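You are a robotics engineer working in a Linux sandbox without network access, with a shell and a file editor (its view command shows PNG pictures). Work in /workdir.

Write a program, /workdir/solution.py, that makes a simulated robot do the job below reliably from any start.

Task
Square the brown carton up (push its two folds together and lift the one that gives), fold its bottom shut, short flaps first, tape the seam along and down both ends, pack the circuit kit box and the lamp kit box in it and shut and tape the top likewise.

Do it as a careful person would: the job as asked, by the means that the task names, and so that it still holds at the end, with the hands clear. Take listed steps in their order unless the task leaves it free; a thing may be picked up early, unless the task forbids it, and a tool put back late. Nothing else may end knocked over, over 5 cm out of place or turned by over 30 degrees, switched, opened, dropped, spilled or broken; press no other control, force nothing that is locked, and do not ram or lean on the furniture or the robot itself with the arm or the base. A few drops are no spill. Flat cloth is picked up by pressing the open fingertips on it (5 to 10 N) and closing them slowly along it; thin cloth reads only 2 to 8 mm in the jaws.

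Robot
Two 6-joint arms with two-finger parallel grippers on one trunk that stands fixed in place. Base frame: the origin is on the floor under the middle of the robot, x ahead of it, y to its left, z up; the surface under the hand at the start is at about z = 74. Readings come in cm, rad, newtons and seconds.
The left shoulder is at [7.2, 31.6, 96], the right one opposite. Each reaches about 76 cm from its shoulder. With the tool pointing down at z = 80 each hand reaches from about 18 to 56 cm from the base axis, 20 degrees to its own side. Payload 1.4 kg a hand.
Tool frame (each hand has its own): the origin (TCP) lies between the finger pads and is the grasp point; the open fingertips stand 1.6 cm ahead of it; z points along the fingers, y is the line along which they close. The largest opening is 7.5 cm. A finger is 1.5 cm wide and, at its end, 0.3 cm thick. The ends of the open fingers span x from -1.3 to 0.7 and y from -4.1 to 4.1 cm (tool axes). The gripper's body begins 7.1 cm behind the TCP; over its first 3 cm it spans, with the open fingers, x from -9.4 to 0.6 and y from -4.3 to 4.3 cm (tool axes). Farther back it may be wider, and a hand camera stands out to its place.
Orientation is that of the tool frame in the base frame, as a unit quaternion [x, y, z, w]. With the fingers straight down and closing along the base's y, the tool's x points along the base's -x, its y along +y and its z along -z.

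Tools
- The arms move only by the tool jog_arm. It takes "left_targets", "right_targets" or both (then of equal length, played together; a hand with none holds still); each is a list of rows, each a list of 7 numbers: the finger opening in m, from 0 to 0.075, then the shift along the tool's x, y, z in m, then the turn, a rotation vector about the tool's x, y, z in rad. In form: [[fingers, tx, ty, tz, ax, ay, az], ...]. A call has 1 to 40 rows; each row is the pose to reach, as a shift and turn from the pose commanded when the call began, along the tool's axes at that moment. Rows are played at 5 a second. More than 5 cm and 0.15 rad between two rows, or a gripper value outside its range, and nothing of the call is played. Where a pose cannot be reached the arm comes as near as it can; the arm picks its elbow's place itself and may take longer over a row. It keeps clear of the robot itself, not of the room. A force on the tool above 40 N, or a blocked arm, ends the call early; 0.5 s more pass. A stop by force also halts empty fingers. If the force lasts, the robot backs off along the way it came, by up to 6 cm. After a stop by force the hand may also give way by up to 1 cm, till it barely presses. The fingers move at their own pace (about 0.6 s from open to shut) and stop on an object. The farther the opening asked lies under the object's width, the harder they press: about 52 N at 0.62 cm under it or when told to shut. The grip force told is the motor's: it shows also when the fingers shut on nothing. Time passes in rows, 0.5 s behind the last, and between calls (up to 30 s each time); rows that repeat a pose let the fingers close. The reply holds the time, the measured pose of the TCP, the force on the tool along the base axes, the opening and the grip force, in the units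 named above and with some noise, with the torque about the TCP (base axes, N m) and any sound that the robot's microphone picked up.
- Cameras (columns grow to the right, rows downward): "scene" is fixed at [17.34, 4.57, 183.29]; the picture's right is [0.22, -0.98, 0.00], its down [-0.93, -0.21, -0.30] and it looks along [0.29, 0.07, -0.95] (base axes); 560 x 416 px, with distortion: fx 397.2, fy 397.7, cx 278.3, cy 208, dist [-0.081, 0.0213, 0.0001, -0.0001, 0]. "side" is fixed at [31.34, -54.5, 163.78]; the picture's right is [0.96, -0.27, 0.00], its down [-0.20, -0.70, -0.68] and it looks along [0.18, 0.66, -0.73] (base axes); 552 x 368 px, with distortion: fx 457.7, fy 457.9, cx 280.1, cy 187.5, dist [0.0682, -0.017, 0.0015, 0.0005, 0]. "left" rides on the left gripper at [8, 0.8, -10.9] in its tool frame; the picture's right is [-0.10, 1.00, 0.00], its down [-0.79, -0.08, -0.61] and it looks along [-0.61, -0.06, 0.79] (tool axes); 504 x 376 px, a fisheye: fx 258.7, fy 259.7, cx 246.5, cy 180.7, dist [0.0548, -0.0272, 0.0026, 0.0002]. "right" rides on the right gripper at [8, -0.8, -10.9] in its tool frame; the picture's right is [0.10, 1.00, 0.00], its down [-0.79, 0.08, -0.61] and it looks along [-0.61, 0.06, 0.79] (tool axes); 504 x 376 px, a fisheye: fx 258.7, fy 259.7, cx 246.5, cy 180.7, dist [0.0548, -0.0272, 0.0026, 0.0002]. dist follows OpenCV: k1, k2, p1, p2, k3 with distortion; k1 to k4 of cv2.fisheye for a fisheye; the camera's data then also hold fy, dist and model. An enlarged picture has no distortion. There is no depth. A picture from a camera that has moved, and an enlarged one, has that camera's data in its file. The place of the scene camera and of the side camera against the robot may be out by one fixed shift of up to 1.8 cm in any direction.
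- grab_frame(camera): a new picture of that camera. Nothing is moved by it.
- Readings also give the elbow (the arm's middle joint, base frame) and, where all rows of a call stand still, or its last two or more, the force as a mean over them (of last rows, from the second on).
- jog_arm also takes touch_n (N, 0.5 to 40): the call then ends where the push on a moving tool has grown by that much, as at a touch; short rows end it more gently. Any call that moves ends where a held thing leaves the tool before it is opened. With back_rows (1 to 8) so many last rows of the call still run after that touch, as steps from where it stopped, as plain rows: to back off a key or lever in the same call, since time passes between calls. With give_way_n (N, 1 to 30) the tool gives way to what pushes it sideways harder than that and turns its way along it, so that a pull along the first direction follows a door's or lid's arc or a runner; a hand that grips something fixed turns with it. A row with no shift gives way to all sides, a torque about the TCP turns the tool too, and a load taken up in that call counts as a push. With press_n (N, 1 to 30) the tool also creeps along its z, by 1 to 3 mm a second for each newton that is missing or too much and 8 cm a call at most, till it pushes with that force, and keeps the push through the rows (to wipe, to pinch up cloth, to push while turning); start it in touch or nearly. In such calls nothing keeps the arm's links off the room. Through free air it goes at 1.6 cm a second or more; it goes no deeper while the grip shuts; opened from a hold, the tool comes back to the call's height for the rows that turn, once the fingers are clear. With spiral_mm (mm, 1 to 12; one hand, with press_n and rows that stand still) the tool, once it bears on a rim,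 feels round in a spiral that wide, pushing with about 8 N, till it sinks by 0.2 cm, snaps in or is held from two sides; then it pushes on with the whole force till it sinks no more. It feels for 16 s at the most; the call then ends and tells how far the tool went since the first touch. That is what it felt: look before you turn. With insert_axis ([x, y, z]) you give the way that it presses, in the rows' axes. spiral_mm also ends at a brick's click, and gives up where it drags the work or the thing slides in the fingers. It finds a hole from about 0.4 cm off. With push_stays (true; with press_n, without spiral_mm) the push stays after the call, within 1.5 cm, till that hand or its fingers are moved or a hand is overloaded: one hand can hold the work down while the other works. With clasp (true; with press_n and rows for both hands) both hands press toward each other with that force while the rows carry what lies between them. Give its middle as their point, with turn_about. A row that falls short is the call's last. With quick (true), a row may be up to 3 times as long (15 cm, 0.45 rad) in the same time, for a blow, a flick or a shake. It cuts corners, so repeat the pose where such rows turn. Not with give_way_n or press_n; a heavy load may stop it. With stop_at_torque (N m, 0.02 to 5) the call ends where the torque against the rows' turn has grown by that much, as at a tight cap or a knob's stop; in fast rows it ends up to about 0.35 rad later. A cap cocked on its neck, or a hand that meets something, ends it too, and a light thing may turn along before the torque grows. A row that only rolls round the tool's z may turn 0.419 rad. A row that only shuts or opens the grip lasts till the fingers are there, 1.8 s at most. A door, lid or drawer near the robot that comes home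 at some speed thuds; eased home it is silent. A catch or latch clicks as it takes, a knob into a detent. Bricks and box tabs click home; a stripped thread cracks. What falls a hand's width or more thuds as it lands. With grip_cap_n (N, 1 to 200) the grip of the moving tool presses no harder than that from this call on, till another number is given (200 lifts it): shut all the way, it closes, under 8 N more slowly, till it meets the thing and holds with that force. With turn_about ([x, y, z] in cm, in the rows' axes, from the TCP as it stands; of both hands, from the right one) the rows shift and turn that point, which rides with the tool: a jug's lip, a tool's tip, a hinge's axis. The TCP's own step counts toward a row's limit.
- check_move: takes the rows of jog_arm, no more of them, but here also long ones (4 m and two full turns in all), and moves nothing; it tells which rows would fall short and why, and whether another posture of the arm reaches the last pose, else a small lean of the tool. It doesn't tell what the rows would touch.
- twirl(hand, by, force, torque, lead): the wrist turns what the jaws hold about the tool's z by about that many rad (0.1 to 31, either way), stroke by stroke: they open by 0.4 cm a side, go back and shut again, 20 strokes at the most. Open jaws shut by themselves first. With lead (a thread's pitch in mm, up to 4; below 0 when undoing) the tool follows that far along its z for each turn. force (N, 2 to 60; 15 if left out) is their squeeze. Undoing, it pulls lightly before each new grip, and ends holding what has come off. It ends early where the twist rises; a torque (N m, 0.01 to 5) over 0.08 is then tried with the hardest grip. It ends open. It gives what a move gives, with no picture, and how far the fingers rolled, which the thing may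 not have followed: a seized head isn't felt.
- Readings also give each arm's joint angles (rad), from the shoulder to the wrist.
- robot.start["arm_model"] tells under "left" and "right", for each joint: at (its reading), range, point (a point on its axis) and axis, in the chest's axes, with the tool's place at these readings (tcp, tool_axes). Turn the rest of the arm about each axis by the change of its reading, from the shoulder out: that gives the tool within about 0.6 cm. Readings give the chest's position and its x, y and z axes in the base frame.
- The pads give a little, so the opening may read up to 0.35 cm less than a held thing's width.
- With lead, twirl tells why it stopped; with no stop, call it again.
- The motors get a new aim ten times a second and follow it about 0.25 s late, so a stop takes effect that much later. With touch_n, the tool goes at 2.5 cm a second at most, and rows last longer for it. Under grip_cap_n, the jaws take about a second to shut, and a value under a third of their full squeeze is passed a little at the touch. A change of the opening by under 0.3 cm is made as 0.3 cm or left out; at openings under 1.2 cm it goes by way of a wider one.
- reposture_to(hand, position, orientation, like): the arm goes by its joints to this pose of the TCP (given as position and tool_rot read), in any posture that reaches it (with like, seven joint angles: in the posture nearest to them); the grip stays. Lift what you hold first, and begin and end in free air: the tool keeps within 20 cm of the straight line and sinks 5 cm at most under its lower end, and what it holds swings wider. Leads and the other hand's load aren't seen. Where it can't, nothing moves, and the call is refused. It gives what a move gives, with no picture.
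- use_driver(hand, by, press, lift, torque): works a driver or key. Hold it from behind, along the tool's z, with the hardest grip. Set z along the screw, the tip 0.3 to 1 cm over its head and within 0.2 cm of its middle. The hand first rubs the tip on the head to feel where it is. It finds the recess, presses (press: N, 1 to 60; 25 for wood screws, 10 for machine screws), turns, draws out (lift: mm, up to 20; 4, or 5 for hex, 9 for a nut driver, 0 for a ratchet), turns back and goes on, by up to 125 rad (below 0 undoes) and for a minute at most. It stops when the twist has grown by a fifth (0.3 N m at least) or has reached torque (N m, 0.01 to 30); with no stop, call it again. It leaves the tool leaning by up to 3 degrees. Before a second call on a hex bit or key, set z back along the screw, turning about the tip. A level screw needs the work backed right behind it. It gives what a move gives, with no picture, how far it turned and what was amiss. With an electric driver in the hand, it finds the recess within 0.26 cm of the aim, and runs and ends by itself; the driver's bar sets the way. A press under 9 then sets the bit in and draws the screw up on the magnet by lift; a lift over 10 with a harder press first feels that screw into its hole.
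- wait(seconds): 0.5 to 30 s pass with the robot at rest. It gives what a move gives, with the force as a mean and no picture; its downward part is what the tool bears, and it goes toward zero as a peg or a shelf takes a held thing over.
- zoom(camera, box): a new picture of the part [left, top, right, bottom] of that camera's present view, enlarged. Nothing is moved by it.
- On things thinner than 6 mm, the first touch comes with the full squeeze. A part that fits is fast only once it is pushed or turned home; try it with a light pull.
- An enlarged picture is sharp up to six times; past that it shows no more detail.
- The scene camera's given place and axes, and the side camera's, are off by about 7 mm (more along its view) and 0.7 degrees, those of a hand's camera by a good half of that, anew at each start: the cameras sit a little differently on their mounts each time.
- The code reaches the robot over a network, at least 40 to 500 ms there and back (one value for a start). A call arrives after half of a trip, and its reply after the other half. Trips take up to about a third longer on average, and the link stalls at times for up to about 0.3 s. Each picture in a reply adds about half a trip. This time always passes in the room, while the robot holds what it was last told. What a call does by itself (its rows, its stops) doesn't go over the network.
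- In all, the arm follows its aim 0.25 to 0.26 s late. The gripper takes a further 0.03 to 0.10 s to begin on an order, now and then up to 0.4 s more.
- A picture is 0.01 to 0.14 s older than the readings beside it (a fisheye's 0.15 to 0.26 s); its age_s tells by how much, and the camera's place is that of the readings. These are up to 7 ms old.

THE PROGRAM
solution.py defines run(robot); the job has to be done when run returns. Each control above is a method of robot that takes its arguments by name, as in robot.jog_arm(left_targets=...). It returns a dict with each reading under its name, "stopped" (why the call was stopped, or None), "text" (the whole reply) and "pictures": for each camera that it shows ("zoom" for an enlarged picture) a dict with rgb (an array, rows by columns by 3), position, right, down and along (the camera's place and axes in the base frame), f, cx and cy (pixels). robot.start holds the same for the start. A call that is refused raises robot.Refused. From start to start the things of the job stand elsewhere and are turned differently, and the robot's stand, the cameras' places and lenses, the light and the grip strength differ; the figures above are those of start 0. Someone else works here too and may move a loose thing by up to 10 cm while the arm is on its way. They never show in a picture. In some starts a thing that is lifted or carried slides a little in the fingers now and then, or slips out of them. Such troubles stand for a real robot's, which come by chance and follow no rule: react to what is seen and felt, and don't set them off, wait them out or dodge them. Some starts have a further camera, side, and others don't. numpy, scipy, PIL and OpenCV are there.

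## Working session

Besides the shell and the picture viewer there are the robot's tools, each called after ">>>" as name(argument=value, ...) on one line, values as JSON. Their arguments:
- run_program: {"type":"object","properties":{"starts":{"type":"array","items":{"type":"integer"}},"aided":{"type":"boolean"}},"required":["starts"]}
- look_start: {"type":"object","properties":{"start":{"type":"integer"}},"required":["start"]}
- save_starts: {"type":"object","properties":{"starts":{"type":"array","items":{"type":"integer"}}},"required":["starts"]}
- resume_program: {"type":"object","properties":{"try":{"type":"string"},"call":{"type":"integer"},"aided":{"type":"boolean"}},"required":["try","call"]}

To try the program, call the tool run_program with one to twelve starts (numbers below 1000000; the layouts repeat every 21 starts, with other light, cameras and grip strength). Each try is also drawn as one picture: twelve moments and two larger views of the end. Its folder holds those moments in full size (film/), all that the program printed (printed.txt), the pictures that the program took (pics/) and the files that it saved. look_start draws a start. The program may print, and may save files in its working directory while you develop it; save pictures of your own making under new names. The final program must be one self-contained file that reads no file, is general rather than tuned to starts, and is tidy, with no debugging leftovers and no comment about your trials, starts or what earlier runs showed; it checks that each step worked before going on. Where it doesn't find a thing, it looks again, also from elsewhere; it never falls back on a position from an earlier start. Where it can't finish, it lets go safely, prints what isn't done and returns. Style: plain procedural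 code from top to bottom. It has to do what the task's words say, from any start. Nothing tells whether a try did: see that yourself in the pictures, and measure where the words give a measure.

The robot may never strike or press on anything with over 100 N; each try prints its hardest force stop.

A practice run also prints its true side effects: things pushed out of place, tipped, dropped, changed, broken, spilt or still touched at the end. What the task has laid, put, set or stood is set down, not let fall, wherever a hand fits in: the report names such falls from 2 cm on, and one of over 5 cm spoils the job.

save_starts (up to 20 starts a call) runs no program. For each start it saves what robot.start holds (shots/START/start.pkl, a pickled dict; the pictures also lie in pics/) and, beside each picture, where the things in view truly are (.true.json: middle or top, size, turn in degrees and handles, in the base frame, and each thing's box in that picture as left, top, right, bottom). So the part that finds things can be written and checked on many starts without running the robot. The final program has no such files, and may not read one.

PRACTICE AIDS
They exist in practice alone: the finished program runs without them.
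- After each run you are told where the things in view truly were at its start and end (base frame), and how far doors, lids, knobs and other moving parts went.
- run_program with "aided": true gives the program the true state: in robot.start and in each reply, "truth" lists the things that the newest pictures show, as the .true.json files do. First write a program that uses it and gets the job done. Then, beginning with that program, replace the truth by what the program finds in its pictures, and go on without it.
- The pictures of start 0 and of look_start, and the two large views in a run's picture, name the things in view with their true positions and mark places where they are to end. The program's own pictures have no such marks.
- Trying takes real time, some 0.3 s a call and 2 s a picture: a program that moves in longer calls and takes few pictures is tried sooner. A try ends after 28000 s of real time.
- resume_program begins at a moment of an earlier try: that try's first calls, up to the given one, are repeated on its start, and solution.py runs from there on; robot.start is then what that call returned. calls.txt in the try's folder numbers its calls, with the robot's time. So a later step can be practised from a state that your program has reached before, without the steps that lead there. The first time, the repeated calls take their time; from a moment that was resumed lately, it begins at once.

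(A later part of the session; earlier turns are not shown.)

>>> run_program(starts=[0,1,2,3,4,5], aided=true)

```text
start 0: the program ran to its end; ended at 1070 s after 466 calls; force stops 2, the hardest at 44 N; side effects: none; picture: runs/083_start0/film.png
truly, at the start (base frame, cm): brown carton middle [44.5, 9.4, 74.2], turned -85.0 degrees; circuit kit box middle [64.4, 25.7, 77.2], turned -12.0 degrees; brown carton inside top [40.0, 9.0, 81.8], turned -85.0 degrees; lamp kit box middle [55.4, 38.9, 77.2], turned -149.0 degrees; red tape gun middle [53.9, -28.1, 76.9], turned 21.0 degrees; brown carton right bottom flap middle [37.8, -9.8, 74.4], turned to -0.0 degrees (shut 90.0, open 0.0); brown carton back bottom flap middle [37.0, -6.3, 75.1], turned to 0.0 degrees (shut 90.0, open 0.0); brown carton right wall middle [46.2, -9.0, 74.4], turned to 2.0 degrees (shut 90.0, open 0.0); brown carton back wall middle [45.9, -5.5, 75.1], turned to 178.0 degrees (shut 90.0, open 0.0); brown carton right top flap middle [54.7, -8.2, 74.4], turned to -0.0 degrees (shut 90.0, open 0.0)
truly, at the end (base frame, cm): brown carton middle [44.4, -6.0, 79.2], turned 7.0 degrees; circuit kit box middle [43.4, -11.8, 78.0], turned -173.0 degrees; lamp kit box middle [44.2, -19.0, 78.0], turned 7.0 degrees; red tape gun middle [50.7, -35.6, 76.9], turned 40.0 degrees; brown carton left top flap middle [38.0, -14.5, 83.9], turned to 90.0 degrees (shut 90.0, open 0.0); brown carton left wall middle [34.3, -15.0, 79.2], turned to 89.5 degrees (shut 90.0, open 0.0); brown carton back wall middle [46.3, -21.3, 79.2], turned to 90.5 degrees (shut 90.0, open 0.0); brown carton back top flap middle [45.9, -17.5, 84.3], turned to 90.2 degrees (shut 90.0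, open 0.0); brown carton left bottom flap middle [38.0, -14.5, 74.5], turned to 89.7 degrees (shut 90.0, open 0.0); brown carton back bottom flap middle [45.9, -17.5, 74.2], turned to 90.0 degrees (shut 90.0, open 0.0)
truly, parts that move: brown carton right bottom flap turns from 90 (shut) to 0 (open) degrees: -0 at the start, -0.2 to 119.1 on the way, 89.7 at the end; brown carton back bottom flap turns from 90 (shut) to 0 (open) degrees: 0 at the start, -1.7 to 90.3 on the way, 90 at the end; brown carton right wall turns from 90 (shut) to 0 (open) degrees: 2 at the start, 2 to 135 on the way, 89.5 at the end; brown carton back wall turns from 90 (shut) to 0 (open) degrees: 178 at the start, 45 to 178 on the way, 90.5 at the end; brown carton right top flap turns from 90 (shut) to 0 (open) degrees: -0 at the start, -1.4 to 102.1 on the way, 90 at the end; brown carton left bottom flap turns from 90 (shut) to 0 (open) degrees: 0 at the start, 0 to 120.3 on the way, 89.7 at the end; brown carton front bottom flap turns from 90 (shut) to 0 (open) degrees: 0 at the start, -1.5 to 90.6 on the way, 90 at the end; brown carton left wall turns from 90 (shut) to 0 (open) degrees: 2 at the start, 2 to 135 on the way, 89.5 at the end

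start 1: the program ran to its end; ended at 266 s after 134 calls; force stops 0; side effects: none; picture: runs/083_start1/film.png
truly, at the start (base frame, cm): brown carton middle [49.7, -10.2, 74.2], turned -59.0 degrees; circuit kit box middle [51.2, 13.3, 77.2], turned 169.0 degrees; brown carton inside top [45.9, -12.5, 81.8], turned -59.0 degrees; lamp kit box middle [48.2, 24.9, 77.2], turned 20.0 degrees; brown carton back bottom flap middle [49.9, -27.6, 75.1], turned to 0.0 degrees (shut 90.0, open 0.0); brown carton right bottom flap middle [52.1, -30.4, 74.4], turned to -0.0 degrees (shut 90.0, open 0.0); red tape gun middle [58.6, -46.1, 76.9], turned 10.0 degrees; brown carton front bottom flap middle [42.1, -14.8, 74.2], turned to 0.0 degrees (shut 90.0, open 0.0); brown carton left bottom flap middle [40.7, -11.6, 74.8], turned to 0.0 degrees (shut 90.0, open 0.0); brown carton back wall middle [57.5, -23.0, 75.1], turned to 178.0 degrees (shut 90.0, open 0.0); brown carton right wall middle [59.3, -26.1, 74.4], turned to 2.0 degrees (shut 90.0, open 0.0)
truly, at the end (base frame, cm): brown carton middle [57.0, -11.0, 86.6], turned 177.0 degrees; circuit kit box middle [45.4, 35.4, 77.2], turned -171.0 degrees; brown carton inside top [56.7, -18.7, 91.1], turned 177.0 degrees; lamp kit box middle [48.2, 24.9, 77.2], turned 20.0 degrees; brown carton back bottom flap middle [52.1, -26.4, 95.4], turned to -12.2 degrees (shut 90.0, open 0.0); brown carton right bottom flap middle [45.9, -18.6, 94.1], turned to 42.5 degrees (shut 90.0, open 0.0); brown carton right wall middle [43.4, -17.8, 86.6], turned to 73.7 degrees (shut 90.0, open 0.0); brown carton back wall middle [52.2, -25.6, 86.6], turned to 106.3 degrees (shut 90.0, open 0.0);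 brown carton right top flap middle [43.5, -17.8, 78.2], turned to 1.3 degrees (shut 90.0, open 0.0); brown carton back top flap middle [52.2, -25.6, 77.8], turned to -0.1 degrees (shut 90.0, open 0.0); red tape gun middle [58.6, -46.1, 76.9], turned 10.0 degrees
truly, parts that move: brown carton back bottom flap turns from 90 (shut) to 0 (open) degrees: 0 at the start, -31.6 to 0 on the way, -12.2 at the end; brown carton right bottom flap turns from 90 (shut) to 0 (open) degrees: -0 at the start, -0 to 74.7 on the way, 42.5 at the end; brown carton front bottom flap turns from 90 (shut) to 0 (open) degrees: 0 at the start, -19.5 to 0.1 on the way, -5.5 at the end; brown carton left bottom flap turns from 90 (shut) to 0 (open) degrees: 0 at the start, 0 to 21.5 on the way, 4.8 at the end; brown carton back wall turns from 90 (shut) to 0 (open) degrees: 178 at the start, 45 to 178 on the way, 106.3 at the end; brown carton right wall turns from 90 (shut) to 0 (open) degrees: 2 at the start, 2 to 135 on the way, 73.7 at the end; brown carton left wall turns from 90 (shut) to 0 (open) degrees: 2 at the start, 2 to 135 on the way, 73.7 at the end; brown carton left top flap turns from 90 (shut) to 0 (open) degrees: 0 at the start, -1.5 to 0 on the way, -1.2 at the end
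Stopped: the carton is not to be seen. Not done: fold the bottom shut, tape the bottom, pack the kit boxes, fold the top shut, tape the top.

start 2: the program ran to its end; ended at 728 s after 354 calls; force stops 0; side effects: none; picture: runs/083_start2/film.png
truly, at the start (base frame, cm): brown carton middle [48.0, 4.7, 74.2], turned -104.0 degrees; circuit kit box middle [49.1, 32.3, 77.2], turned 18.0 degrees; brown carton inside top [43.6, 5.8, 81.8], turned -104.0 degrees; lamp kit box middle [45.8, 46.6, 77.2], turned -130.0 degrees; red tape gun middle [54.0, -29.7, 76.9], turned 16.0 degrees; brown carton right bottom flap middle [35.2, -11.1, 74.4], turned to -0.0 degrees (shut 90.0, open 0.0); brown carton right wall middle [43.4, -13.2, 74.4], turned to 2.0 degrees (shut 90.0, open 0.0); brown carton back bottom flap middle [35.7, -7.6, 75.1], turned to 0.0 degrees (shut 90.0, open 0.0); brown carton back wall middle [44.3, -9.8, 75.1], turned to 178.0 degrees (shut 90.0, open 0.0); brown carton back top flap middle [52.9, -12.0, 75.1], turned to 0.0 degrees (shut 90.0, open 0.0); scrap tray middle [56.5, -63.0, 75.5], turned -90.0 degrees
truly, at the end (base frame, cm): brown carton middle [40.7, -3.6, 79.2], turned 12.0 degrees; circuit kit box middle [42.4, -16.4, 78.0], turned -168.0 degrees; brown carton inside top [42.3, -11.1, 74.8], turned 12.0 degrees; lamp kit box middle [40.8, -9.1, 78.0], turned 15.0 degrees; brown carton left top flap middle [35.2, -12.6, 83.9], turned to 90.0 degrees (shut 90.0, open 0.0); brown carton left wall middle [31.5, -13.5, 79.2], turned to 88.8 degrees (shut 90.0, open 0.0); brown carton back wall middle [44.2, -18.6, 79.2], turned to 91.2 degrees (shut 90.0, open 0.0); brown carton back top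 flap middle [43.4, -14.9, 84.3], turned to 90.1 degrees (shut 90.0, open 0.0); brown carton left bottom flap middle [35.2, -12.6, 74.5], turned to 89.7 degrees (shut 90.0, open 0.0); scrap tray middle [56.5, -63.0, 75.5], turned -90.0 degrees; red tape gun middle [54.7, -29.1, 76.9], turned 16.0 degrees
truly, parts that move: brown carton right bottom flap turns from 90 (shut) to 0 (open) degrees: -0 at the start, -0 to 117 on the way, 89.7 at the end; brown carton right wall turns from 90 (shut) to 0 (open) degrees: 2 at the start, 2 to 135.1 on the way, 88.8 at the end; brown carton back bottom flap turns from 90 (shut) to 0 (open) degrees: 0 at the start, -1.9 to 90.3 on the way, 90 at the end; brown carton back wall turns from 90 (shut) to 0 (open) degrees: 178 at the start, 45 to 178 on the way, 91.2 at the end; brown carton back top flap turns from 90 (shut) to 0 (open) degrees: 0 at the start, -0.4 to 90.3 on the way, 90.1 at the end; brown carton front bottom flap turns from 90 (shut) to 0 (open) degrees: 0 at the start, -1.5 to 90.3 on the way, 90 at the end; brown carton left bottom flap turns from 90 (shut) to 0 (open) degrees: 0 at the start, 0 to 121 on the way, 89.7 at the end; brown carton left wall turns from 90 (shut) to 0 (open) degrees: 2 at the start, 2 to 135.1 on the way, 88.8 at the end

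start 3: the program ran to its end; ended at 913 s after 374 calls; force stops 0; side effects: lamp kit broken; picture: runs/083_start3/film.png
truly, at the start (base frame, cm): circuit kit box middle [49.5, 28.0, 77.2], turned 2.0 degrees; brown carton inside top [42.5, 9.5, 81.8], turned -90.0 degrees; lamp kit box middle [50.0, 35.8, 77.2], turned 173.0 degrees; red tape gun middle [50.4, -29.6, 76.9], turned 10.0 degrees; brown carton right bottom flap middle [38.5, -9.0, 74.4], turned to -0.0 degrees (shut 90.0, open 0.0); brown carton back bottom flap middle [38.1, -5.5, 75.1], turned to 0.0 degrees (shut 90.0, open 0.0); brown carton right wall middle [47.0, -9.0, 74.4], turned to 2.0 degrees (shut 90.0, open 0.0); brown carton back wall middle [47.0, -5.5, 75.1], turned to 178.0 degrees (shut 90.0, open 0.0); scrap tray middle [56.5, -63.0, 75.5], turned -90.0 degrees; brown carton right top flap middle [55.5, -9.0, 74.4], turned to -0.0 degrees (shut 90.0, open 0.0)
truly, at the end (base frame, cm): brown carton middle [40.1, -4.2, 79.2], turned 17.0 degrees; circuit kit box middle [42.6, -16.8, 78.0], turned -163.0 degrees; brown carton inside top [42.3, -11.6, 74.8], turned 17.0 degrees; lamp kit box middle [41.2, -9.3, 78.0], turned 20.0 degrees; brown carton left top flap middle [35.4, -13.6, 83.9], turned to 90.0 degrees (shut 90.0, open 0.0); brown carton left wall middle [31.7, -14.8, 79.2], turned to 89.0 degrees (shut 90.0, open 0.0); brown carton back wall middle [44.8, -18.8, 79.2], turned to 91.0 degrees (shut 90.0, open 0.0); brown carton back top flap middle [43.7, -15.2, 84.3], turned to 90.2 degrees (shut 90.0, open 0.0); red tape gun middle [51.3, -29.4, 76.9], turned 9.0 degrees; scrap tray middle [56.5, -63.0, 75.5], turned -90.0 degrees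; brown carton left bottom flap middle [35.4, -13.6, 74.5], turned to 89.7 degrees (shut 90.0, open 0.0); brown carton back bottom flap middle [43.7, -15.2, 74.2], turned to 90.0 degrees (shut 90.0, open 0.0)
truly, parts that move: brown carton right bottom flap turns from 90 (shut) to 0 (open) degrees: -0 at the start, -0 to 122.3 on the way, 89.7 at the end; brown carton back bottom flap turns from 90 (shut) to 0 (open) degrees: 0 at the start, -1.7 to 90.3 on the way, 90 at the end; brown carton right wall turns from 90 (shut) to 0 (open) degrees: 2 at the start, 2 to 135.1 on the way, 89 at the end; brown carton back wall turns from 90 (shut) to 0 (open) degrees: 178 at the start, 45 to 178 on the way, 91 at the end; brown carton right top flap turns from 90 (shut) to 0 (open) degrees: -0 at the start, -1.4 to 103.3 on the way, 90 at the end; brown carton left bottom flap turns from 90 (shut) to 0 (open) degrees: 0 at the start, 0 to 121.4 on the way, 89.7 at the end; brown carton front bottom flap turns from 90 (shut) to 0 (open) degrees: 0 at the start, -1.5 to 90.3 on the way, 90 at the end; brown carton left wall turns from 90 (shut) to 0 (open) degrees: 2 at the start, 2 to 135.1 on the way, 89 at the end

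start 4: the program ran to its end; ended at 177 s after 105 calls; force stops 0; side effects: none; picture: runs/083_start4/film.png
truly, at the start (base frame, cm): circuit kit box middle [52.8, 20.5, 77.2], turned -151.0 degrees; brown carton inside top [46.8, 0.9, 81.8], turned -116.0 degrees; lamp kit box middle [56.5, 34.1, 77.2], turned 31.0 degrees; red tape gun middle [49.3, -39.7, 76.9], turned 13.0 degrees; brown carton right wall middle [42.6, -17.7, 74.4], turned to 2.0 degrees (shut 90.0, open 0.0); brown carton right bottom flap middle [35.0, -14.0, 74.4], turned to -0.0 degrees (shut 90.0, open 0.0); brown carton right top flap middle [50.2, -21.5, 74.4], turned to -0.0 degrees (shut 90.0, open 0.0); brown carton back wall middle [44.2, -14.6, 75.1], turned to 178.0 degrees (shut 90.0, open 0.0); brown carton back bottom flap middle [36.2, -10.6, 75.1], turned to 0.0 degrees (shut 90.0, open 0.0); brown carton back top flap middle [52.1, -18.5, 75.1], turned to 0.0 degrees (shut 90.0, open 0.0)
truly, at the end (base frame, cm): brown carton middle [55.0, -4.4, 74.2], turned -138.0 degrees; circuit kit box middle [39.2, 21.0, 77.2], turned -146.0 degrees; brown carton inside top [52.0, -1.1, 81.8], turned -138.0 degrees; lamp kit box middle [56.5, 34.1, 77.2], turned 31.0 degrees; red tape gun middle [49.3, -39.7, 76.9], turned 13.0 degrees; brown carton right top flap middle [49.6, -20.8, 80.7], turned to -0.0 degrees (shut 90.0, open 0.0); brown carton right wall middle [43.9, -14.5, 80.7], turned to 59.1 degrees (shut 90.0, open 0.0)
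truly, parts that move: brown carton right wall turns from 90 (shut) to 0 (open) degrees: 2 at the start, 2 to 135.1 on the way, 59.1 at the end; brown carton right bottom flap turns from 90 (shut) to 0 (open) degrees: -0 at the start, -0 to 2.7 on the way, 1.1 at the end; brown carton right top flap turns from 90 (shut) to 0 (open) degrees: -0 at the start, -0 to -0 on the way, -0 at the end; brown carton back wall turns from 90 (shut) to 0 (open) degrees: 178 at the start, 45 to 178 on the way, 120.9 at the end; brown carton back bottom flap turns from 90 (shut) to 0 (open) degrees: 0 at the start, 0 to 0.5 on the way, 0.2 at the end; brown carton back top flap turns from 90 (shut) to 0 (open) degrees: 0 at the start, 0 to 0 on the way, 0 at the end; brown carton front bottom flap turns from 90 (shut) to 0 (open) degrees: 0 at the start, -0.9 to 0.1 on the way, 0 at the end; brown carton left bottom flap turns from 90 (shut) to 0 (open) degrees: 0 at the start, 0 to 4.8 on the way, 1.4 at the end
Stopped: the carton is not to be seen. Not done: square the carton up, stand it bottom up, fold the bottom shut, tape the bottom, pack the kit boxes, fold the top shut, tape the top.

start 5: the program ran to its end; ended at 642 s after 307 calls; force stops 0; side effects: none; picture: runs/083_start5/film.png
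truly, at the start (base frame, cm): circuit kit box middle [50.2, 19.4, 77.2], turned 28.0 degrees; brown carton inside top [44.3, 0.8, 81.8], turned -100.0 degrees; lamp kit box middle [59.8, 35.2, 77.2], turned 144.0 degrees; brown carton right bottom flap middle [37.0, -16.7, 74.4], turned to -0.0 degrees (shut 90.0, open 0.0); red tape gun middle [54.3, -36.6, 76.9], turned 35.0 degrees; brown carton right wall middle [45.3, -18.2, 74.4], turned to 2.0 degrees (shut 90.0, open 0.0); brown carton back bottom flap middle [37.2, -13.1, 75.1], turned to 0.0 degrees (shut 90.0, open 0.0); brown carton back wall middle [46.0, -14.7, 75.1], turned to 178.0 degrees (shut 90.0, open 0.0); brown carton right top flap middle [53.7, -19.7, 74.4], turned to -0.0 degrees (shut 90.0, open 0.0); brown carton back top flap middle [54.7, -16.3, 75.1], turned to 0.0 degrees (shut 90.0, open 0.0)
truly, at the end (base frame, cm): brown carton middle [33.6, -4.8, 79.2], turned 84.0 degrees; circuit kit box middle [44.4, -7.2, 78.0], turned -98.0 degrees; brown carton inside top [41.2, -5.6, 74.8], turned 84.0 degrees; lamp kit box middle [59.8, 35.2, 77.2], turned 144.0 degrees; brown carton left top flap middle [40.1, -16.7, 87.7], turned to -0.1 degrees (shut 90.0, open 0.0); brown carton left wall middle [40.1, -16.6, 79.2], turned to 89.6 degrees (shut 90.0, open 0.0); red tape gun middle [54.5, -36.7, 76.9], turned 36.0 degrees; brown carton front top flap middle [33.5, -4.8, 88.1], turned to -0.8 degrees (shut 90.0, open 0.0); brown carton left bottom flap middle [40.5, -12.8, 74.5], turned to 89.8 degrees (shut 90.0, open 0.0)
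truly, parts that move: brown carton right bottom flap turns from 90 (shut) to 0 (open) degrees: -0 at the start, -0 to 117.4 on the way, 89.8 at the end; brown carton right wall turns from 90 (shut) to 0 (open) degrees: 2 at the start, 2 to 135.1 on the way, 89.6 at the end; brown carton back bottom flap turns from 90 (shut) to 0 (open) degrees: 0 at the start, -1.8 to 90.3 on the way, 90 at the end; brown carton back wall turns from 90 (shut) to 0 (open) degrees: 178 at the start, 45 to 178 on the way, 90.4 at the end; brown carton right top flap turns from 90 (shut) to 0 (open) degrees: -0 at the start, -1.4 to 0.1 on the way, -1.4 at the end; brown carton back top flap turns from 90 (shut) to 0 (open) degrees: 0 at the start, 0 to 6.3 on the way, 0.9 at the end; brown carton front bottom flap turns from 90 (shut) to 0 (open) degrees: 0 at the start, -2.6 to 90.3 on the way, 90.1 at the end; brown carton left bottom flap turns from 90 (shut) to 0 (open) degrees: 0 at the start, 0 to 119.6 on the way, 89.8 at the end
Stopped: the kit boxes could not be packed. Not done: pack the kit boxes, fold the top shut, tape the top.
```

```bash
cd /workdir; cat > lg.sh <<'E'
#!/bin/bash
# compact log: lg.sh run [from-regex] [to-regex]
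f=runs/$1/log.txt
grep -vE "^\[[0-9]+\] +c |^\[[0-9]+\] (up|high|over|land|press|top|edge|corner|down|tilt|ready|held|B[0-9]|in|short) |  track|^[0-9]+ (near|touch|squeeze|lift|45|62|78|88|left|112|135|turn) " $f | cut -c1-${W:-150}
E
chmod +x lg.sh; ./lg.sh 083_start0
```

```text
==== [0] find the things
  locate ['orange', 'red'] 0.04,0.08,0.22 0.6
[39] calibrated -1.0,0.1,-0.7,0.6,1.6,1.8 -0.7,-0.6,0.2,1.0,1.2,-3.2 44.8,1.8,-84.9 64.1,25.6,-12.0 55.2,38.8,-149.0 69.0,-28.4,20.6
==== [39] square the carton up
square at 44.8,2.0,-84.8 -> 48.0,2.0,-86.0 margin 12
drag ((-14, 9, 0), (14, -9, 0)) margin 12
[72] end c 47.7,8.6,81.8 y-84 t0 wall 88 88 b(lrfb) 0 -0 1 0 t(lrfb) 1 -0 0 -1
tube 48.2,9.0,-84.9,87.8 0.11,0.43,0.57,1.77 0.96
==== [74] stand it bottom up
fold at 43.0,6.0,-95.0 margin 12.0
[76] at flap R 39.2,4.1,90.2 e0.1,-0.0,0.9/2 F-3,-2,2 g4.0 
[77] pinch R 39.3,4.1,95.6 e0.2,0.0,0.3/2 F0,1,-5 g0.3 
[79] turned R 50.3,1.3,97.8 e0.1,-0.1,0.0/1 F-11,-5,-4 g0.3 
==== [82] fold the bottom shut
flaps 42.6,6.2,-94.7,-2.9,1.5 0.11,0.09,0.78,1.22,4.27 0.75
[92] pinched L 42.7,12.1,93.1 e-0.2,-0.7,-0.1/2 F2,0,-1 g0.0 R 48.5,-0.1,93.3 e0.4,0.4,0.3/2 F5,3,2 g0.3 
tape at 44.0,-9.8,-176.0,66.0 margin 9.0
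[97] swung R 37.9,-16.5,93.1 e-0.0,-0.1,0.2/1 F2,5,7 g0.3 
flaps 43.2,-10.0,-177.7,23.1,-1.7 0.13,0.12,0.85,2.36,7.68 0.9
[102] start L 39.9,-0.5,90.1 e0.0,0.1,0.1/0 F-5,3,1 g7.0 R 40.2,-20.0,97.8 e-0.0,0.2,-0.0/1 F-1,-1,1 g5.9 
[103] A down L 40.2,0.2,89.3 e0.4,0.8,-0.8/4 F-3,6,1 g7.0 R 41.1,-17.1,92.9 e1.0,-1.2,-0.0/5 F2,-5,10 g5.9 
[105] B10 L 39.4,-1.4,98.1 e0.0,0.1,0.1/1 F-5,8,-1 g0.0 R 40.9,-16.7,92.7 e0.8,-0.8,-0.2/4 F-0,-5,5 g5.9 
[107] B25 L 39.7,-2.9,97.7 e0.3,0.2,-0.1/1 F-6,7,0 g0.0 R 40.5,-16.5,92.5 e0.4,-0.5,-0.4/2 F3,-3,8 g5.9 
[109] B40 L 39.6,-4.6,97.4 e0.0,-0.2,0.3/1 F-5,8,4 g0.0 R 40.4,-16.7,92.3 e0.3,-0.8,-0.6/3 F-1,-4,5 g5.9 
[111] B55 L 39.7,-5.9,96.6 e0.1,-0.4,0.4/1 F2,2,9 g0.0 R 40.4,-16.8,92.3 e0.3,-0.8,-0.6/3 F3,-2,8 g5.9 
[113] B70 L 39.8,-6.5,95.3 e0.2,-0.3,0.2/1 F-3,3,7 g0.0 R 40.3,-16.5,92.4 e0.3,-0.5,-0.5/2 F3,-1,6 g5.9 
[114] B88 L 39.6,-6.8,93.6 e-0.0,-0.1,0.1/1 F-2,2,5 g0.0 R 40.1,-16.3,92.3 e0.1,-0.3,-0.6/1 F4,1,7 g6.0 
flaps 44.4,-10.1,-174.9,54.7,41.9 0.11,0.08,0.62,3.02,3.38 0.94
==== [116] tape the bottom
flaps 44.3,-10.2,-175.5,90.0,90.0 0.12,0.11,0.79,10.00,10.00 0.97
gun pitch 75 margin 6.3
  locate ['orange', 'red'] 0.06,0.21,0.52 0.57
  confirm tape gun 0.00,-0.21,-0.28
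[128] gripped R 49.8,-31.4,77.0 e0.1,-0.0,0.1/0 F-6,-1,4 g2.2 
[130] STOP stopped in row 5 (right hand): the held thing left the tool; the commanded pose is now the measured one
[133]  L 40.0,-10.6,92.7 e0.1,-0.3,-0.7/1 F0,-0,16 g4.8 
[160]  L 47.4,-8.4,91.1 e-0.0,0.5,-1.7/4 F-4,1,19 g0.0 
[184] STOP stopped in row 2 (right hand): the force on the tool passed its limit at 40 N (the readings are from after the stop); the commanded pose is
[185] STOP stopped in row 7 (right hand): the force on the tool passed its limit at 44 N (the readings are from after the stop); the commanded pose is
flaps 43.2,-7.3,-175.5,90.0,90.0 0.15,0.07,0.55,10.00,10.00 0.87
  tape 0.00,0.00,-0.00,-0.02,-0.19,-0.21,-0.18,-0.02,-0.01,-0.01,0.01
  tape 0.02,0.01,0.01,-0.02,-0.02
  tape -0.02,-0.02,-0.02,-0.01,-0.02
flaps 43.2,-7.1,-176.5,90.0,90.0 0.11,0.10,0.72,10.00,10.00 1.0
  locate ['orange', 'red'] 5.00,5.00,15.00 0.0
[204] find tape gun took 3 calls 68.7,-28.0,20.7 -> 65.5,-31.3,38.7
gun pitch 66 margin 5.4
  locate ['orange', 'red'] 0.08,0.19,0.40 0.4
  confirm tape gun None
gun pitch 66 margin 5.4
  locate ['orange', 'red'] 0.06,0.16,0.36 0.52
  confirm tape gun -0.02,0.12,0.75
[214] gripped R 48.7,-40.5,77.0 e0.2,-0.1,0.1/0 F3,-0,3 g2.2 
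[217]  L 38.7,-7.4,91.8 e-0.1,-0.0,-1.6/2 F0,-0,23 g4.8 
[239]  L 46.5,-6.0,91.8 e0.2,-0.0,-1.1/2 F-2,7,20 g0.0 
[250] heard snap
flaps 43.5,-7.3,-175.3,90.0,90.0 0.13,0.08,0.58,10.00,10.00 1.0
  tape 0.54,0.56,0.55,0.56,0.55,0.55,0.55,0.55,0.53,0.51,0.52
  tape 0.31,0.28,0.35,0.32,0.37
  tape 0.68,0.67,0.60,0.60,0.57
==== [268] pack the kit boxes
flaps 44.9,-6.8,-168.5,-0.4,0.7 0.08,0.09,0.55,1.04,3.88 0.94
fold at 44.0,0.0,-95.0 margin 12.0
slide (-1, 60) margin 12
flaps 44.3,0.2,-95.2,-0.4,1.4 0.10,0.07,0.61,1.10,2.92 0.98
pack lamp kit box left 68 margin 12 [('l', 88, 5), ('l', 78, 12), ('l', 68, 12), ('r', 78, 10), ('r', 68, 12)]
  confirm lamp kit box -0.22,0.11,0.24
[304] gripped L 57.6,40.4,77.3 e0.0,-0.2,-0.6/1 F4,1,0 g4.6 
[312] let go L 47.6,-4.2,78.3 e0.1,-0.1,-0.1/1 F-8,4,4 g6.2 
flaps 45.2,0.1,-94.4,-1.1,2.4 0.10,0.09,0.61,1.14,3.50 0.78
  inside lamp kit box 341 -6.4,9.0,-0.5,6.0
flaps 45.2,0.1,-94.4,-1.1,1.4 0.10,0.09,0.62,1.11,3.06 0.82
pack circuit kit box left 68 margin -23 [('l', 78, 9), ('l', 68, 12), ('r', 78, 7), ('r', 68, 12)]
shift circuit kit box left 64.6,27.2,-22.7 -> 57.0,27.0,-28.4 margin 18 h 2.5 p 55
  confirm circuit kit box 0.16,0.12,-0.18
[326] gripped L 64.6,27.3,77.3 e-0.2,-0.1,-0.6/1 F4,1,0 g4.7 
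[327] carried L 58.2,26.0,80.8 e1.2,-1.0,1.7/7 F-5,-1,0 g4.7 
flaps 45.2,0.1,-94.5,-1.1,1.1 0.10,0.08,0.62,1.11,2.92 0.8
pack circuit kit box left 68 margin 12 [('l', 78, 9), ('l', 68, 12), ('r', 78, 7), ('r', 68, 12)]
  locate ['purple'] 0.06,0.05,0.74 0.48
  confirm circuit kit box None
flaps 45.2,0.1,-94.4,-1.1,1.5 0.10,0.09,0.62,1.11,3.06 0.82
pack circuit kit box left 68 margin 12 [('l', 78, 9), ('l', 68, 12), ('r', 78, 7), ('r', 68, 12)]
  locate ['purple'] 0.06,0.05,0.71 0.49
  confirm circuit kit box None
flaps 45.2,0.1,-94.5,-1.1,1.2 0.10,0.08,0.62,1.11,2.92 0.82
pack circuit kit box left 68 margin 12 [('l', 78, 9), ('l', 68, 12), ('r', 78, 7), ('r', 68, 12)]
  locate ['purple'] 0.06,0.05,0.69 0.59
  confirm circuit kit box -0.59,0.51,0.12
[351] gripped L 59.2,25.6,77.1 e-0.2,-0.0,-0.8/1 F10,-1,-1 g4.7 
[359] let go L 42.2,-3.9,78.3 e0.1,-0.3,-0.0/1 F8,-5,3 g6.0 
flaps 45.3,-0.0,-92.9,-0.9,2.3 0.10,0.08,0.61,1.12,3.49 0.81
  inside circuit kit box 247 -6.0,9.5,-4.0,0.5
fold at 45.3,-0.0,-92.9 margin 12.0
==== [363] fold the top shut
flaps 45.3,-0.0,-92.9,-1.0,2.3 0.10,0.08,0.61,1.12,3.49 0.81
[373] pinched L 45.6,6.0,86.0 e0.3,-0.7,-0.1/2 F1,1,-0 g0.0 R 51.1,-6.6,86.0 e0.1,0.0,0.1/1 F4,1,1 g0.4 
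tape at 44.4,-12.9,-172.0,54.0 margin 8.6
[378] swung R 38.7,-19.9,85.8 e-0.0,-0.0,-0.0/1 F-1,-0,3 g0.4 
flaps 43.9,-13.7,-175.5,26.4,0.1 0.11,0.10,0.76,2.29,2.36 0.97
[383] start L 40.7,-4.5,83.3 e0.5,-0.1,0.3/1 F-5,3,1 g7.0 R 41.3,-23.7,90.4 e0.0,0.3,-0.3/1 F4,-1,-0 g5.9 
[384] A down L 40.3,-3.9,82.4 e0.2,0.6,-0.5/3 F-2,4,3 g7.0 R 41.4,-19.7,85.7 e0.4,0.1,-0.1/2 F2,0,9 g5.9 
[387] B10 L 40.2,-5.5,91.6 e0.5,-0.0,0.6/2 F-2,5,4 g0.0 R 41.1,-19.6,85.4 e0.2,0.2,-0.4/1 F2,-2,6 g5.9 
[389] B25 L 39.7,-6.8,90.5 e-0.1,0.1,-0.2/1 F-3,7,5 g0.0 R 40.9,-19.6,85.3 e-0.0,0.2,-0.5/1 F2,-1,6 g5.9 
[391] B40 L 40.1,-8.4,90.2 e0.1,-0.2,0.1/0 F-5,10,4 g0.0 R 40.7,-20.0,85.0 e-0.2,-0.2,-0.8/1 F4,-3,6 g5.9 
[393] B55 L 40.2,-9.6,89.3 e0.2,-0.3,0.2/0 F-4,7,5 g0.0 R 40.7,-20.0,85.0 e-0.2,-0.2,-0.8/1 F4,-4,6 g5.9 
[395] B70 L 40.3,-10.4,88.3 e0.2,-0.4,0.3/1 F-4,6,6 g0.0 R 40.7,-20.0,85.0 e-0.2,-0.2,-0.8/1 F-0,-2,6 g5.9 
[397] B88 L 40.4,-10.9,86.8 e0.2,-0.4,0.3/1 F-2,3,6 g0.0 R 40.7,-20.1,85.0 e-0.2,-0.3,-0.8/2 F2,0,5 g5.9 
flaps 44.8,-13.5,-173.1,51.1,45.6 0.10,0.08,0.60,2.54,3.67 0.96
==== [399] tape the top
flaps 44.7,-13.6,-173.5,90.0,90.0 0.11,0.09,0.73,10.00,10.00 1.0
gun pitch 57 margin 8.9
  locate ['orange', 'red'] 0.08,0.13,0.31 0.53
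  confirm tape gun -0.10,0.26,1.25
[412] gripped R 48.3,-40.2,76.7 e0.1,-0.1,-0.2/0 F3,-1,-0 g2.2 
[415]  L 40.2,-13.9,84.7 e-0.1,-0.0,-1.6/1 F-0,-2,24 g4.8 
[436]  L 48.1,-11.9,84.4 e0.4,0.5,-1.4/3 F-4,6,23 g0.0 
[448] heard snap
flaps 45.0,-13.6,-173.6,90.0,90.0 0.12,0.07,0.59,10.00,10.00 0.98
  tape 0.53,0.52,0.51,0.53,0.54,0.55,0.57,0.54,0.53,0.53,0.52
  tape 0.39,0.37,0.38,0.39,0.38
  tape 0.58,0.54,0.53,0.52,0.51
```

View /workdir/runs/083_start0/film.png

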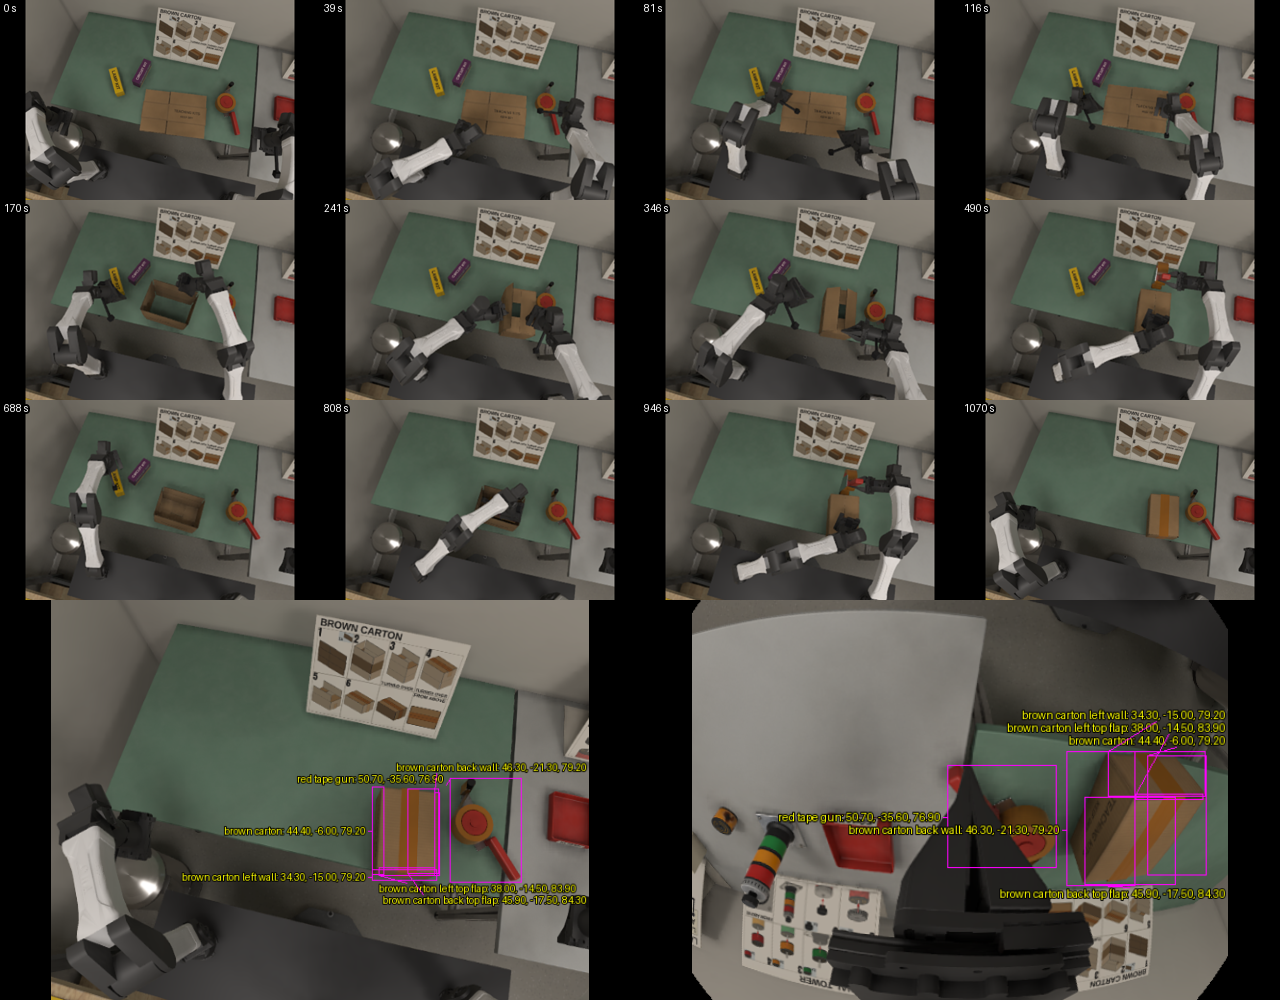

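```bash
cd /workdir && sed -i 's/B\[0-9\]|/B[0-9]+|start|A down|/' lg.sh; echo "--- 1"; cut -c1-170 runs/083_start1/log.txt; echo "--- 4"; cut -c1-170 runs/083_start4/log.txt
```

```text
--- 1
==== [0] find the things
[39] calibrated -0.1,-0.6,-0.1,2.5,1.2,1.8 0.6,-0.5,0.4,-2.0,0.5,0.6 53.6,-16.2,-58.1 50.8,13.9,-10.9 47.7,25.3,-159.3 74.2,-48.3,10.5
==== [39] square the carton up
square at 53.6,-16.2,-58.2 -> 54.0,-14.0,-72.0 margin 10
shift circuit kit box left 50.8,13.9,-10.5 -> 45.0,36.0,8.7 margin 15 h 8.5 p 85
  confirm circuit kit box -0.06,0.20,0.03
[47] gripped L 50.9,14.1,77.9 e0.2,-0.0,0.0/0 F8,-3,4 g4.7 
[48] carried L 44.9,36.1,79.3 e-0.1,0.1,0.2/1 F0,0,1 g4.7 
drag ((-14, -9, 0), (14, 9, 0)) margin 12
73 near L -18.80,-1.96,0.34 R 19.12,-1.98,0.87 d 37.92 F -5,-2,4 3,-1,-2
74 touch L -18.34,-1.93,0.39 R 18.95,-1.95,0.79 d 37.3 F -15,-2,7 14,6,-3
75 squeeze L -18.09,-1.94,0.57 R 18.41,-1.55,0.90 d 36.5 F -23,-4,8 18,-2,0
[75]  c 54.1,-14.7,74.8 y-74 t0 wall 3 3 b(lrfb) 0 -0 0 0 t(lrfb) 0 -0 0 0
76 lift L -17.87,-2.02,0.66 R 17.82,-1.18,3.53 d 35.81 F -25,1,6 26,1,0
[76]  c 54.2,-14.5,76.2 y-73 t0 wall 14 14 b(lrfb) 0 -0 0 0 t(lrfb) 0 -0 0 0
77 lift L -17.84,-2.05,0.65 R 16.36,-1.00,7.28 d 34.86 F -26,-1,5 24,1,8
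[77]  c 54.1,-13.7,78.1 y-73 t0 wall 30 30 b(lrfb) 0 -0 0 0 t(lrfb) 0 -0 0 0
78 45 L -18.18,-1.95,0.37 R 14.57,-1.06,10.40 d 34.27 F -15,-3,6 15,4,9
[78]  c 53.8,-12.6,79.6 y-73 t0 wall 44 44 b(lrfb) 0 -0 0 0 t(lrfb) 0 -0 0 0
79 62 L -18.32,-1.93,0.27 R 10.78,-1.13,13.30 d 31.89 F -9,1,5 11,-1,13
[79]  c 53.0,-10.7,81.1 y-72 t0 wall 64 64 b(lrfb) 0 -0 0 0 t(lrfb) 0 -0 0 0
80 78 L -18.41,-1.89,0.25 R 5.12,-1.38,14.98 d 27.77 F -7,-1,5 3,-2,13
[80]  c 52.1,-7.8,82.0 y-72 t1 wall 89 89 b(lrfb) 0 -0 0 0 t(lrfb) 0 -0 0 0
81 88 L -18.31,-1.90,0.27 R 1.22,-1.82,14.50 d 24.17 F -7,-1,0 0,4,16
[81]  c 51.3,-5.8,81.8 y-72 t1 wall 106 106 b(lrfb) 0 -0 0 0 t(lrfb) 0 -0 0 0
82 left L -25.81,-1.60,18.23 R 1.32,-4.19,12.95 d 27.76 F 1,-1,-3 -1,-7,3
[82]  c 50.4,-5.3,81.8 y-77 t0 wall 99 99 b(lrfb) 0 -0 0 0 t(lrfb) 0 -0 0 0
83 112 L -26.06,-1.94,17.96 R -3.19,-3.76,12.32 d 23.62 F 1,1,-3 1,-1,3
[83]  c 49.7,-2.2,81.3 y-77 t0 wall 111 111 b(lrfb) 0 -0 0 0 t(lrfb) 0 -0 0 0
84 135 L -26.06,-1.93,17.99 R -7.62,-3.67,9.17 d 20.51 F 0,1,-2 4,1,10
[84]  c 49.1,0.5,79.7 y-77 t0 wall 135 135 b(lrfb) 0 -0 0 0 t(lrfb) 0 -0 0 0
[86] end c 51.1,-5.3,81.8 y-77 t0 wall 81 81 b(lrfb) 0 -0 0 0 t(lrfb) 0 -0 0 0
tube 51.0,-3.7,-76.3,80.4 0.10,0.11,0.47,0.64 0.98
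==== [88] stand it bottom up
fold at 44.0,-4.0,-95.0 margin 12.0
[90] at flap R 43.1,-9.9,90.1 e0.3,-0.1,0.8/2 F-4,0,2 g4.0 
[91] pinch R 43.0,-10.0,95.6 e0.2,-0.1,0.3/1 F-1,2,-5 g0.3 
[91]  c 49.1,-6.0,85.3 y-78 t19 wall 80 80 b(lrfb) 0 -0 0 -0 t(lrfb) 0 -0 1 0
[93] turned R 51.3,-8.7,97.8 e0.0,-0.1,0.0/0 F-0,-0,0 g0.3 
[93]  c 44.0,-5.8,87.6 y-95 t88 wall 80 80 b(lrfb) 0 -0 0 -2 t(lrfb) 0 -0 1 0
==== [96] fold the bottom shut
flaps 43.7,-4.2,-94.6,0.1,3.6 0.10,0.17,0.70,1.18,4.70 0.62
[97]  c 43.4,-5.5,86.6 y-95 t90 wall 80 80 b(lrfb) 0 -0 0 -1 t(lrfb) 0 -0 1 0
[100] short L 44.3,4.3,97.7 e0.2,0.0,0.7/2 F-4,6,4 g0.0 R 43.3,-12.6,97.3 e0.2,-0.2,0.2/1 F-2,-4,3 g0.0 
[100]  c 41.0,-2.4,86.6 y-71 t90 wall 43 43 b(lrfb) 7 10 -3 -6 t(lrfb) 0 -0 0 0
[101] short L 44.5,1.9,94.5 e0.6,-0.5,1.2/3 F-3,8,15 g0.0 R 43.1,-10.5,93.6 e-0.1,0.1,0.0/0 F-1,-3,5 g0.0 
[101]  c 42.8,-1.8,86.6 y-69 t90 wall 23 23 b(lrfb) 14 11 -13 -14 t(lrfb) 0 -0 -0 2
[102] short L 45.9,2.3,92.0 e1.9,-1.3,2.4/7 F-6,13,33 g0.0 R 43.3,-11.3,90.0 e0.2,0.5,0.2/1 F-6,-1,3 g0.0 
[102]  c 44.3,-1.5,86.5 y-68 t92 wall 25 25 b(lrfb) 22 11 -20 -19 t(lrfb) 0 -9 -0 12
[105] down L 44.8,1.4,93.3 e0.9,-1.0,0.1/3 F1,-0,6 g0.0 R 53.8,-9.4,98.3 e1.9,1.7,3.7/10 F-5,1,22 g7.4 
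[105]  c 42.3,-3.5,86.6 y-67 t90 wall 34 34 b(lrfb) 18 26 -15 -32 t(lrfb) 0 -1 -0 2
[106] pinched L 44.5,1.4,93.2 e0.6,-1.1,0.0/3 F6,-2,7 g0.0 R 51.0,-9.1,97.5 e1.9,1.9,4.5/12 F-1,4,12 g0.0 
[106]  c 42.0,-4.0,86.6 y-66 t90 wall 36 36 b(lrfb) 17 29 -13 -30 t(lrfb) -2 -1 4 1
tape at 40.4,-11.7,-176.0,60.0 margin 12.0
[111] swung R 34.0,-18.8,93.3 e-0.3,-0.5,0.4/3 F-2,1,13 g0.0 
[111]  c 38.9,-15.8,90.9 y-173 t80 wall 83 83 b(lrfb) 8 75 -9 -20 t(lrfb) -1 3 8 0
flaps 39.2,-14.6,-181.7,27.0,1.7 2.76,1.83,9.34,10.00,8.97 0.07
[113]  c 54.1,-18.2,86.6 y180 t90 wall 71 71 b(lrfb) 5 38 -6 -15 t(lrfb) -1 1 1 0
  locate ['card'] 4.45,2.82,14.19 0.06
  locate ['card'] 0.29,0.10,1.64 0.24
  locate ['card'] 0.27,0.10,1.56 0.23
  locate ['card'] 0.15,0.11,0.72 0.15
Stopped: the carton is not to be seen. Not done: fold the bottom shut, tape the bottom, pack the kit boxes, fold the top shut, tape the top.
--- 4
==== [0] find the things
  locate ['purple'] 0.08,0.06,0.59 0.59
[39] calibrated 1.1,0.0,0.4,1.4,-1.7,1.8 1.3,-0.1,0.2,-2.3,-1.1,-4.2 47.6,-7.9,-115.5 52.6,20.7,-149.2 56.0,34.3,-148.2 65.2,-41.4,14.4
==== [39] square the carton up
square at 47.7,-7.7,-115.4 -> 47.7,-7.7,-115.4 margin 9
shift circuit kit box left 52.6,20.7,-150.2 -> 39.0,21.0,-145.3 margin 18 h 2.5 p 85
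  confirm circuit kit box 0.08,-0.03,0.46
[47] gripped L 52.6,20.7,77.9 e-0.0,0.1,0.0/0 F-10,2,2 g4.7 
[48] carried L 38.9,21.1,79.2 e-0.1,0.1,0.1/1 F1,0,-0 g4.7 
61 near L -18.72,-2.02,0.32 R 18.86,-2.02,0.83 d 37.59 F -1,3,-0 0,3,-2
62 touch L -18.33,-2.10,0.30 R 18.60,-2.25,0.94 d 36.93 F -11,7,-0 10,-3,1
63 squeeze L -17.87,-2.04,0.35 R 18.22,-2.33,0.99 d 36.09 F -17,-3,2 18,-1,2
[63]  c 47.4,-8.3,74.7 y-116 t0 wall 2 2 b(lrfb) 0 -0 0 0 t(lrfb) 0 -0 -0 0
64 lift L -17.52,-1.94,0.35 R 17.74,-2.25,3.43 d 35.4 F -21,-7,3 24,-1,-2
[64]  c 47.5,-8.2,75.8 y-117 t0 wall 11 11 b(lrfb) 0 -0 0 0 t(lrfb) 0 -0 0 0
65 lift L -17.54,-1.94,0.34 R 16.55,-2.33,6.98 d 34.73 F -21,-5,4 24,-1,5
[65]  c 47.7,-7.7,77.7 y-117 t0 wall 26 26 b(lrfb) 0 -0 0 0 t(lrfb) 0 -0 0 0
66 45 L -18.06,-1.96,0.29 R 15.02,-2.11,9.73 d 34.41 F -11,-5,2 18,-1,6
[66]  c 48.3,-6.9,79.1 y-116 t0 wall 39 39 b(lrfb) 0 -0 0 0 t(lrfb) 0 -0 0 0
67 62 L -18.35,-1.93,0.18 R 11.30,-1.82,12.82 d 32.23 F -10,4,-1 14,-3,12
[67]  c 49.0,-5.0,80.8 y-114 t0 wall 59 59 b(lrfb) 0 -0 0 0 t(lrfb) 0 -0 0 0
68 78 L -18.52,-1.98,0.12 R 6.08,-1.86,14.77 d 28.63 F -3,-5,1 7,-6,18
[68]  c 50.0,-2.5,81.9 y-114 t1 wall 81 81 b(lrfb) 0 -0 0 0 t(lrfb) 0 -0 0 0
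69 88 L -18.47,-2.11,0.12 R 1.18,-1.90,14.66 d 24.44 F -8,4,0 2,-2,11
[69]  c 51.0,0.1,81.9 y-114 t1 wall 103 103 b(lrfb) 0 -0 0 0 t(lrfb) 0 -0 0 0
70 left L -25.98,-2.49,13.22 R 0.23,-1.97,14.46 d 26.24 F 1,-2,1 2,-1,10
[70]  c 51.2,0.5,81.6 y-114 t0 wall 106 106 b(lrfb) 0 -0 0 0 t(lrfb) 0 -0 0 0
71 112 L -26.17,-3.13,12.84 R -3.37,-2.37,12.90 d 22.81 F 2,-6,-1 4,-2,5
[71]  c 51.8,1.6,81.0 y-114 t2 wall 124 124 b(lrfb) 0 -0 0 0 t(lrfb) 0 -0 0 0
72 135 L -25.37,-3.97,12.83 R -6.23,-2.07,10.44 d 19.38 F -4,7,-1 9,-4,24
[72]  c 52.6,2.8,79.7 y-112 t0 wall 135 135 b(lrfb) -0 -0 0 0 t(lrfb) -0 -0 0 0
[74] end c 52.2,2.0,80.4 y-113 t0 wall 126 126 b(lrfb) -0 -0 0 0 t(lrfb) -0 -0 0 0
tube 50.7,-1.9,-111.6,93.3 0.15,0.30,0.73,1.24 0.47
  locate ['card'] 0.23,0.37,0.97 0.15
  locate ['card'] 0.15,0.12,0.65 0.42
  locate ['card'] 0.15,0.09,0.66 0.62
[82] find carton took 6 calls 47.6,-7.8,-115.5 -> 51.4,-3.1,-202.2
square at 51.4,-3.1,-202.2 -> 48.0,-6.0,-114.0 margin 12
  locate ['card'] 0.15,0.10,0.59 0.57
drag ((-8, -3, 0), (14, 9, 0)) margin 12
  locate ['card'] 0.68,1.08,4.48 0.1
  locate ['card'] 0.25,0.25,1.28 0.13
  locate ['card'] 0.28,0.31,1.01 0.1
  locate ['card'] 0.09,0.08,0.49 0.23
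Stopped: the carton is not to be seen. Not done: square the carton up, stand it bottom up, fold the bottom shut, tape the bottom, pack the kit boxes, fold the top shut, t
```

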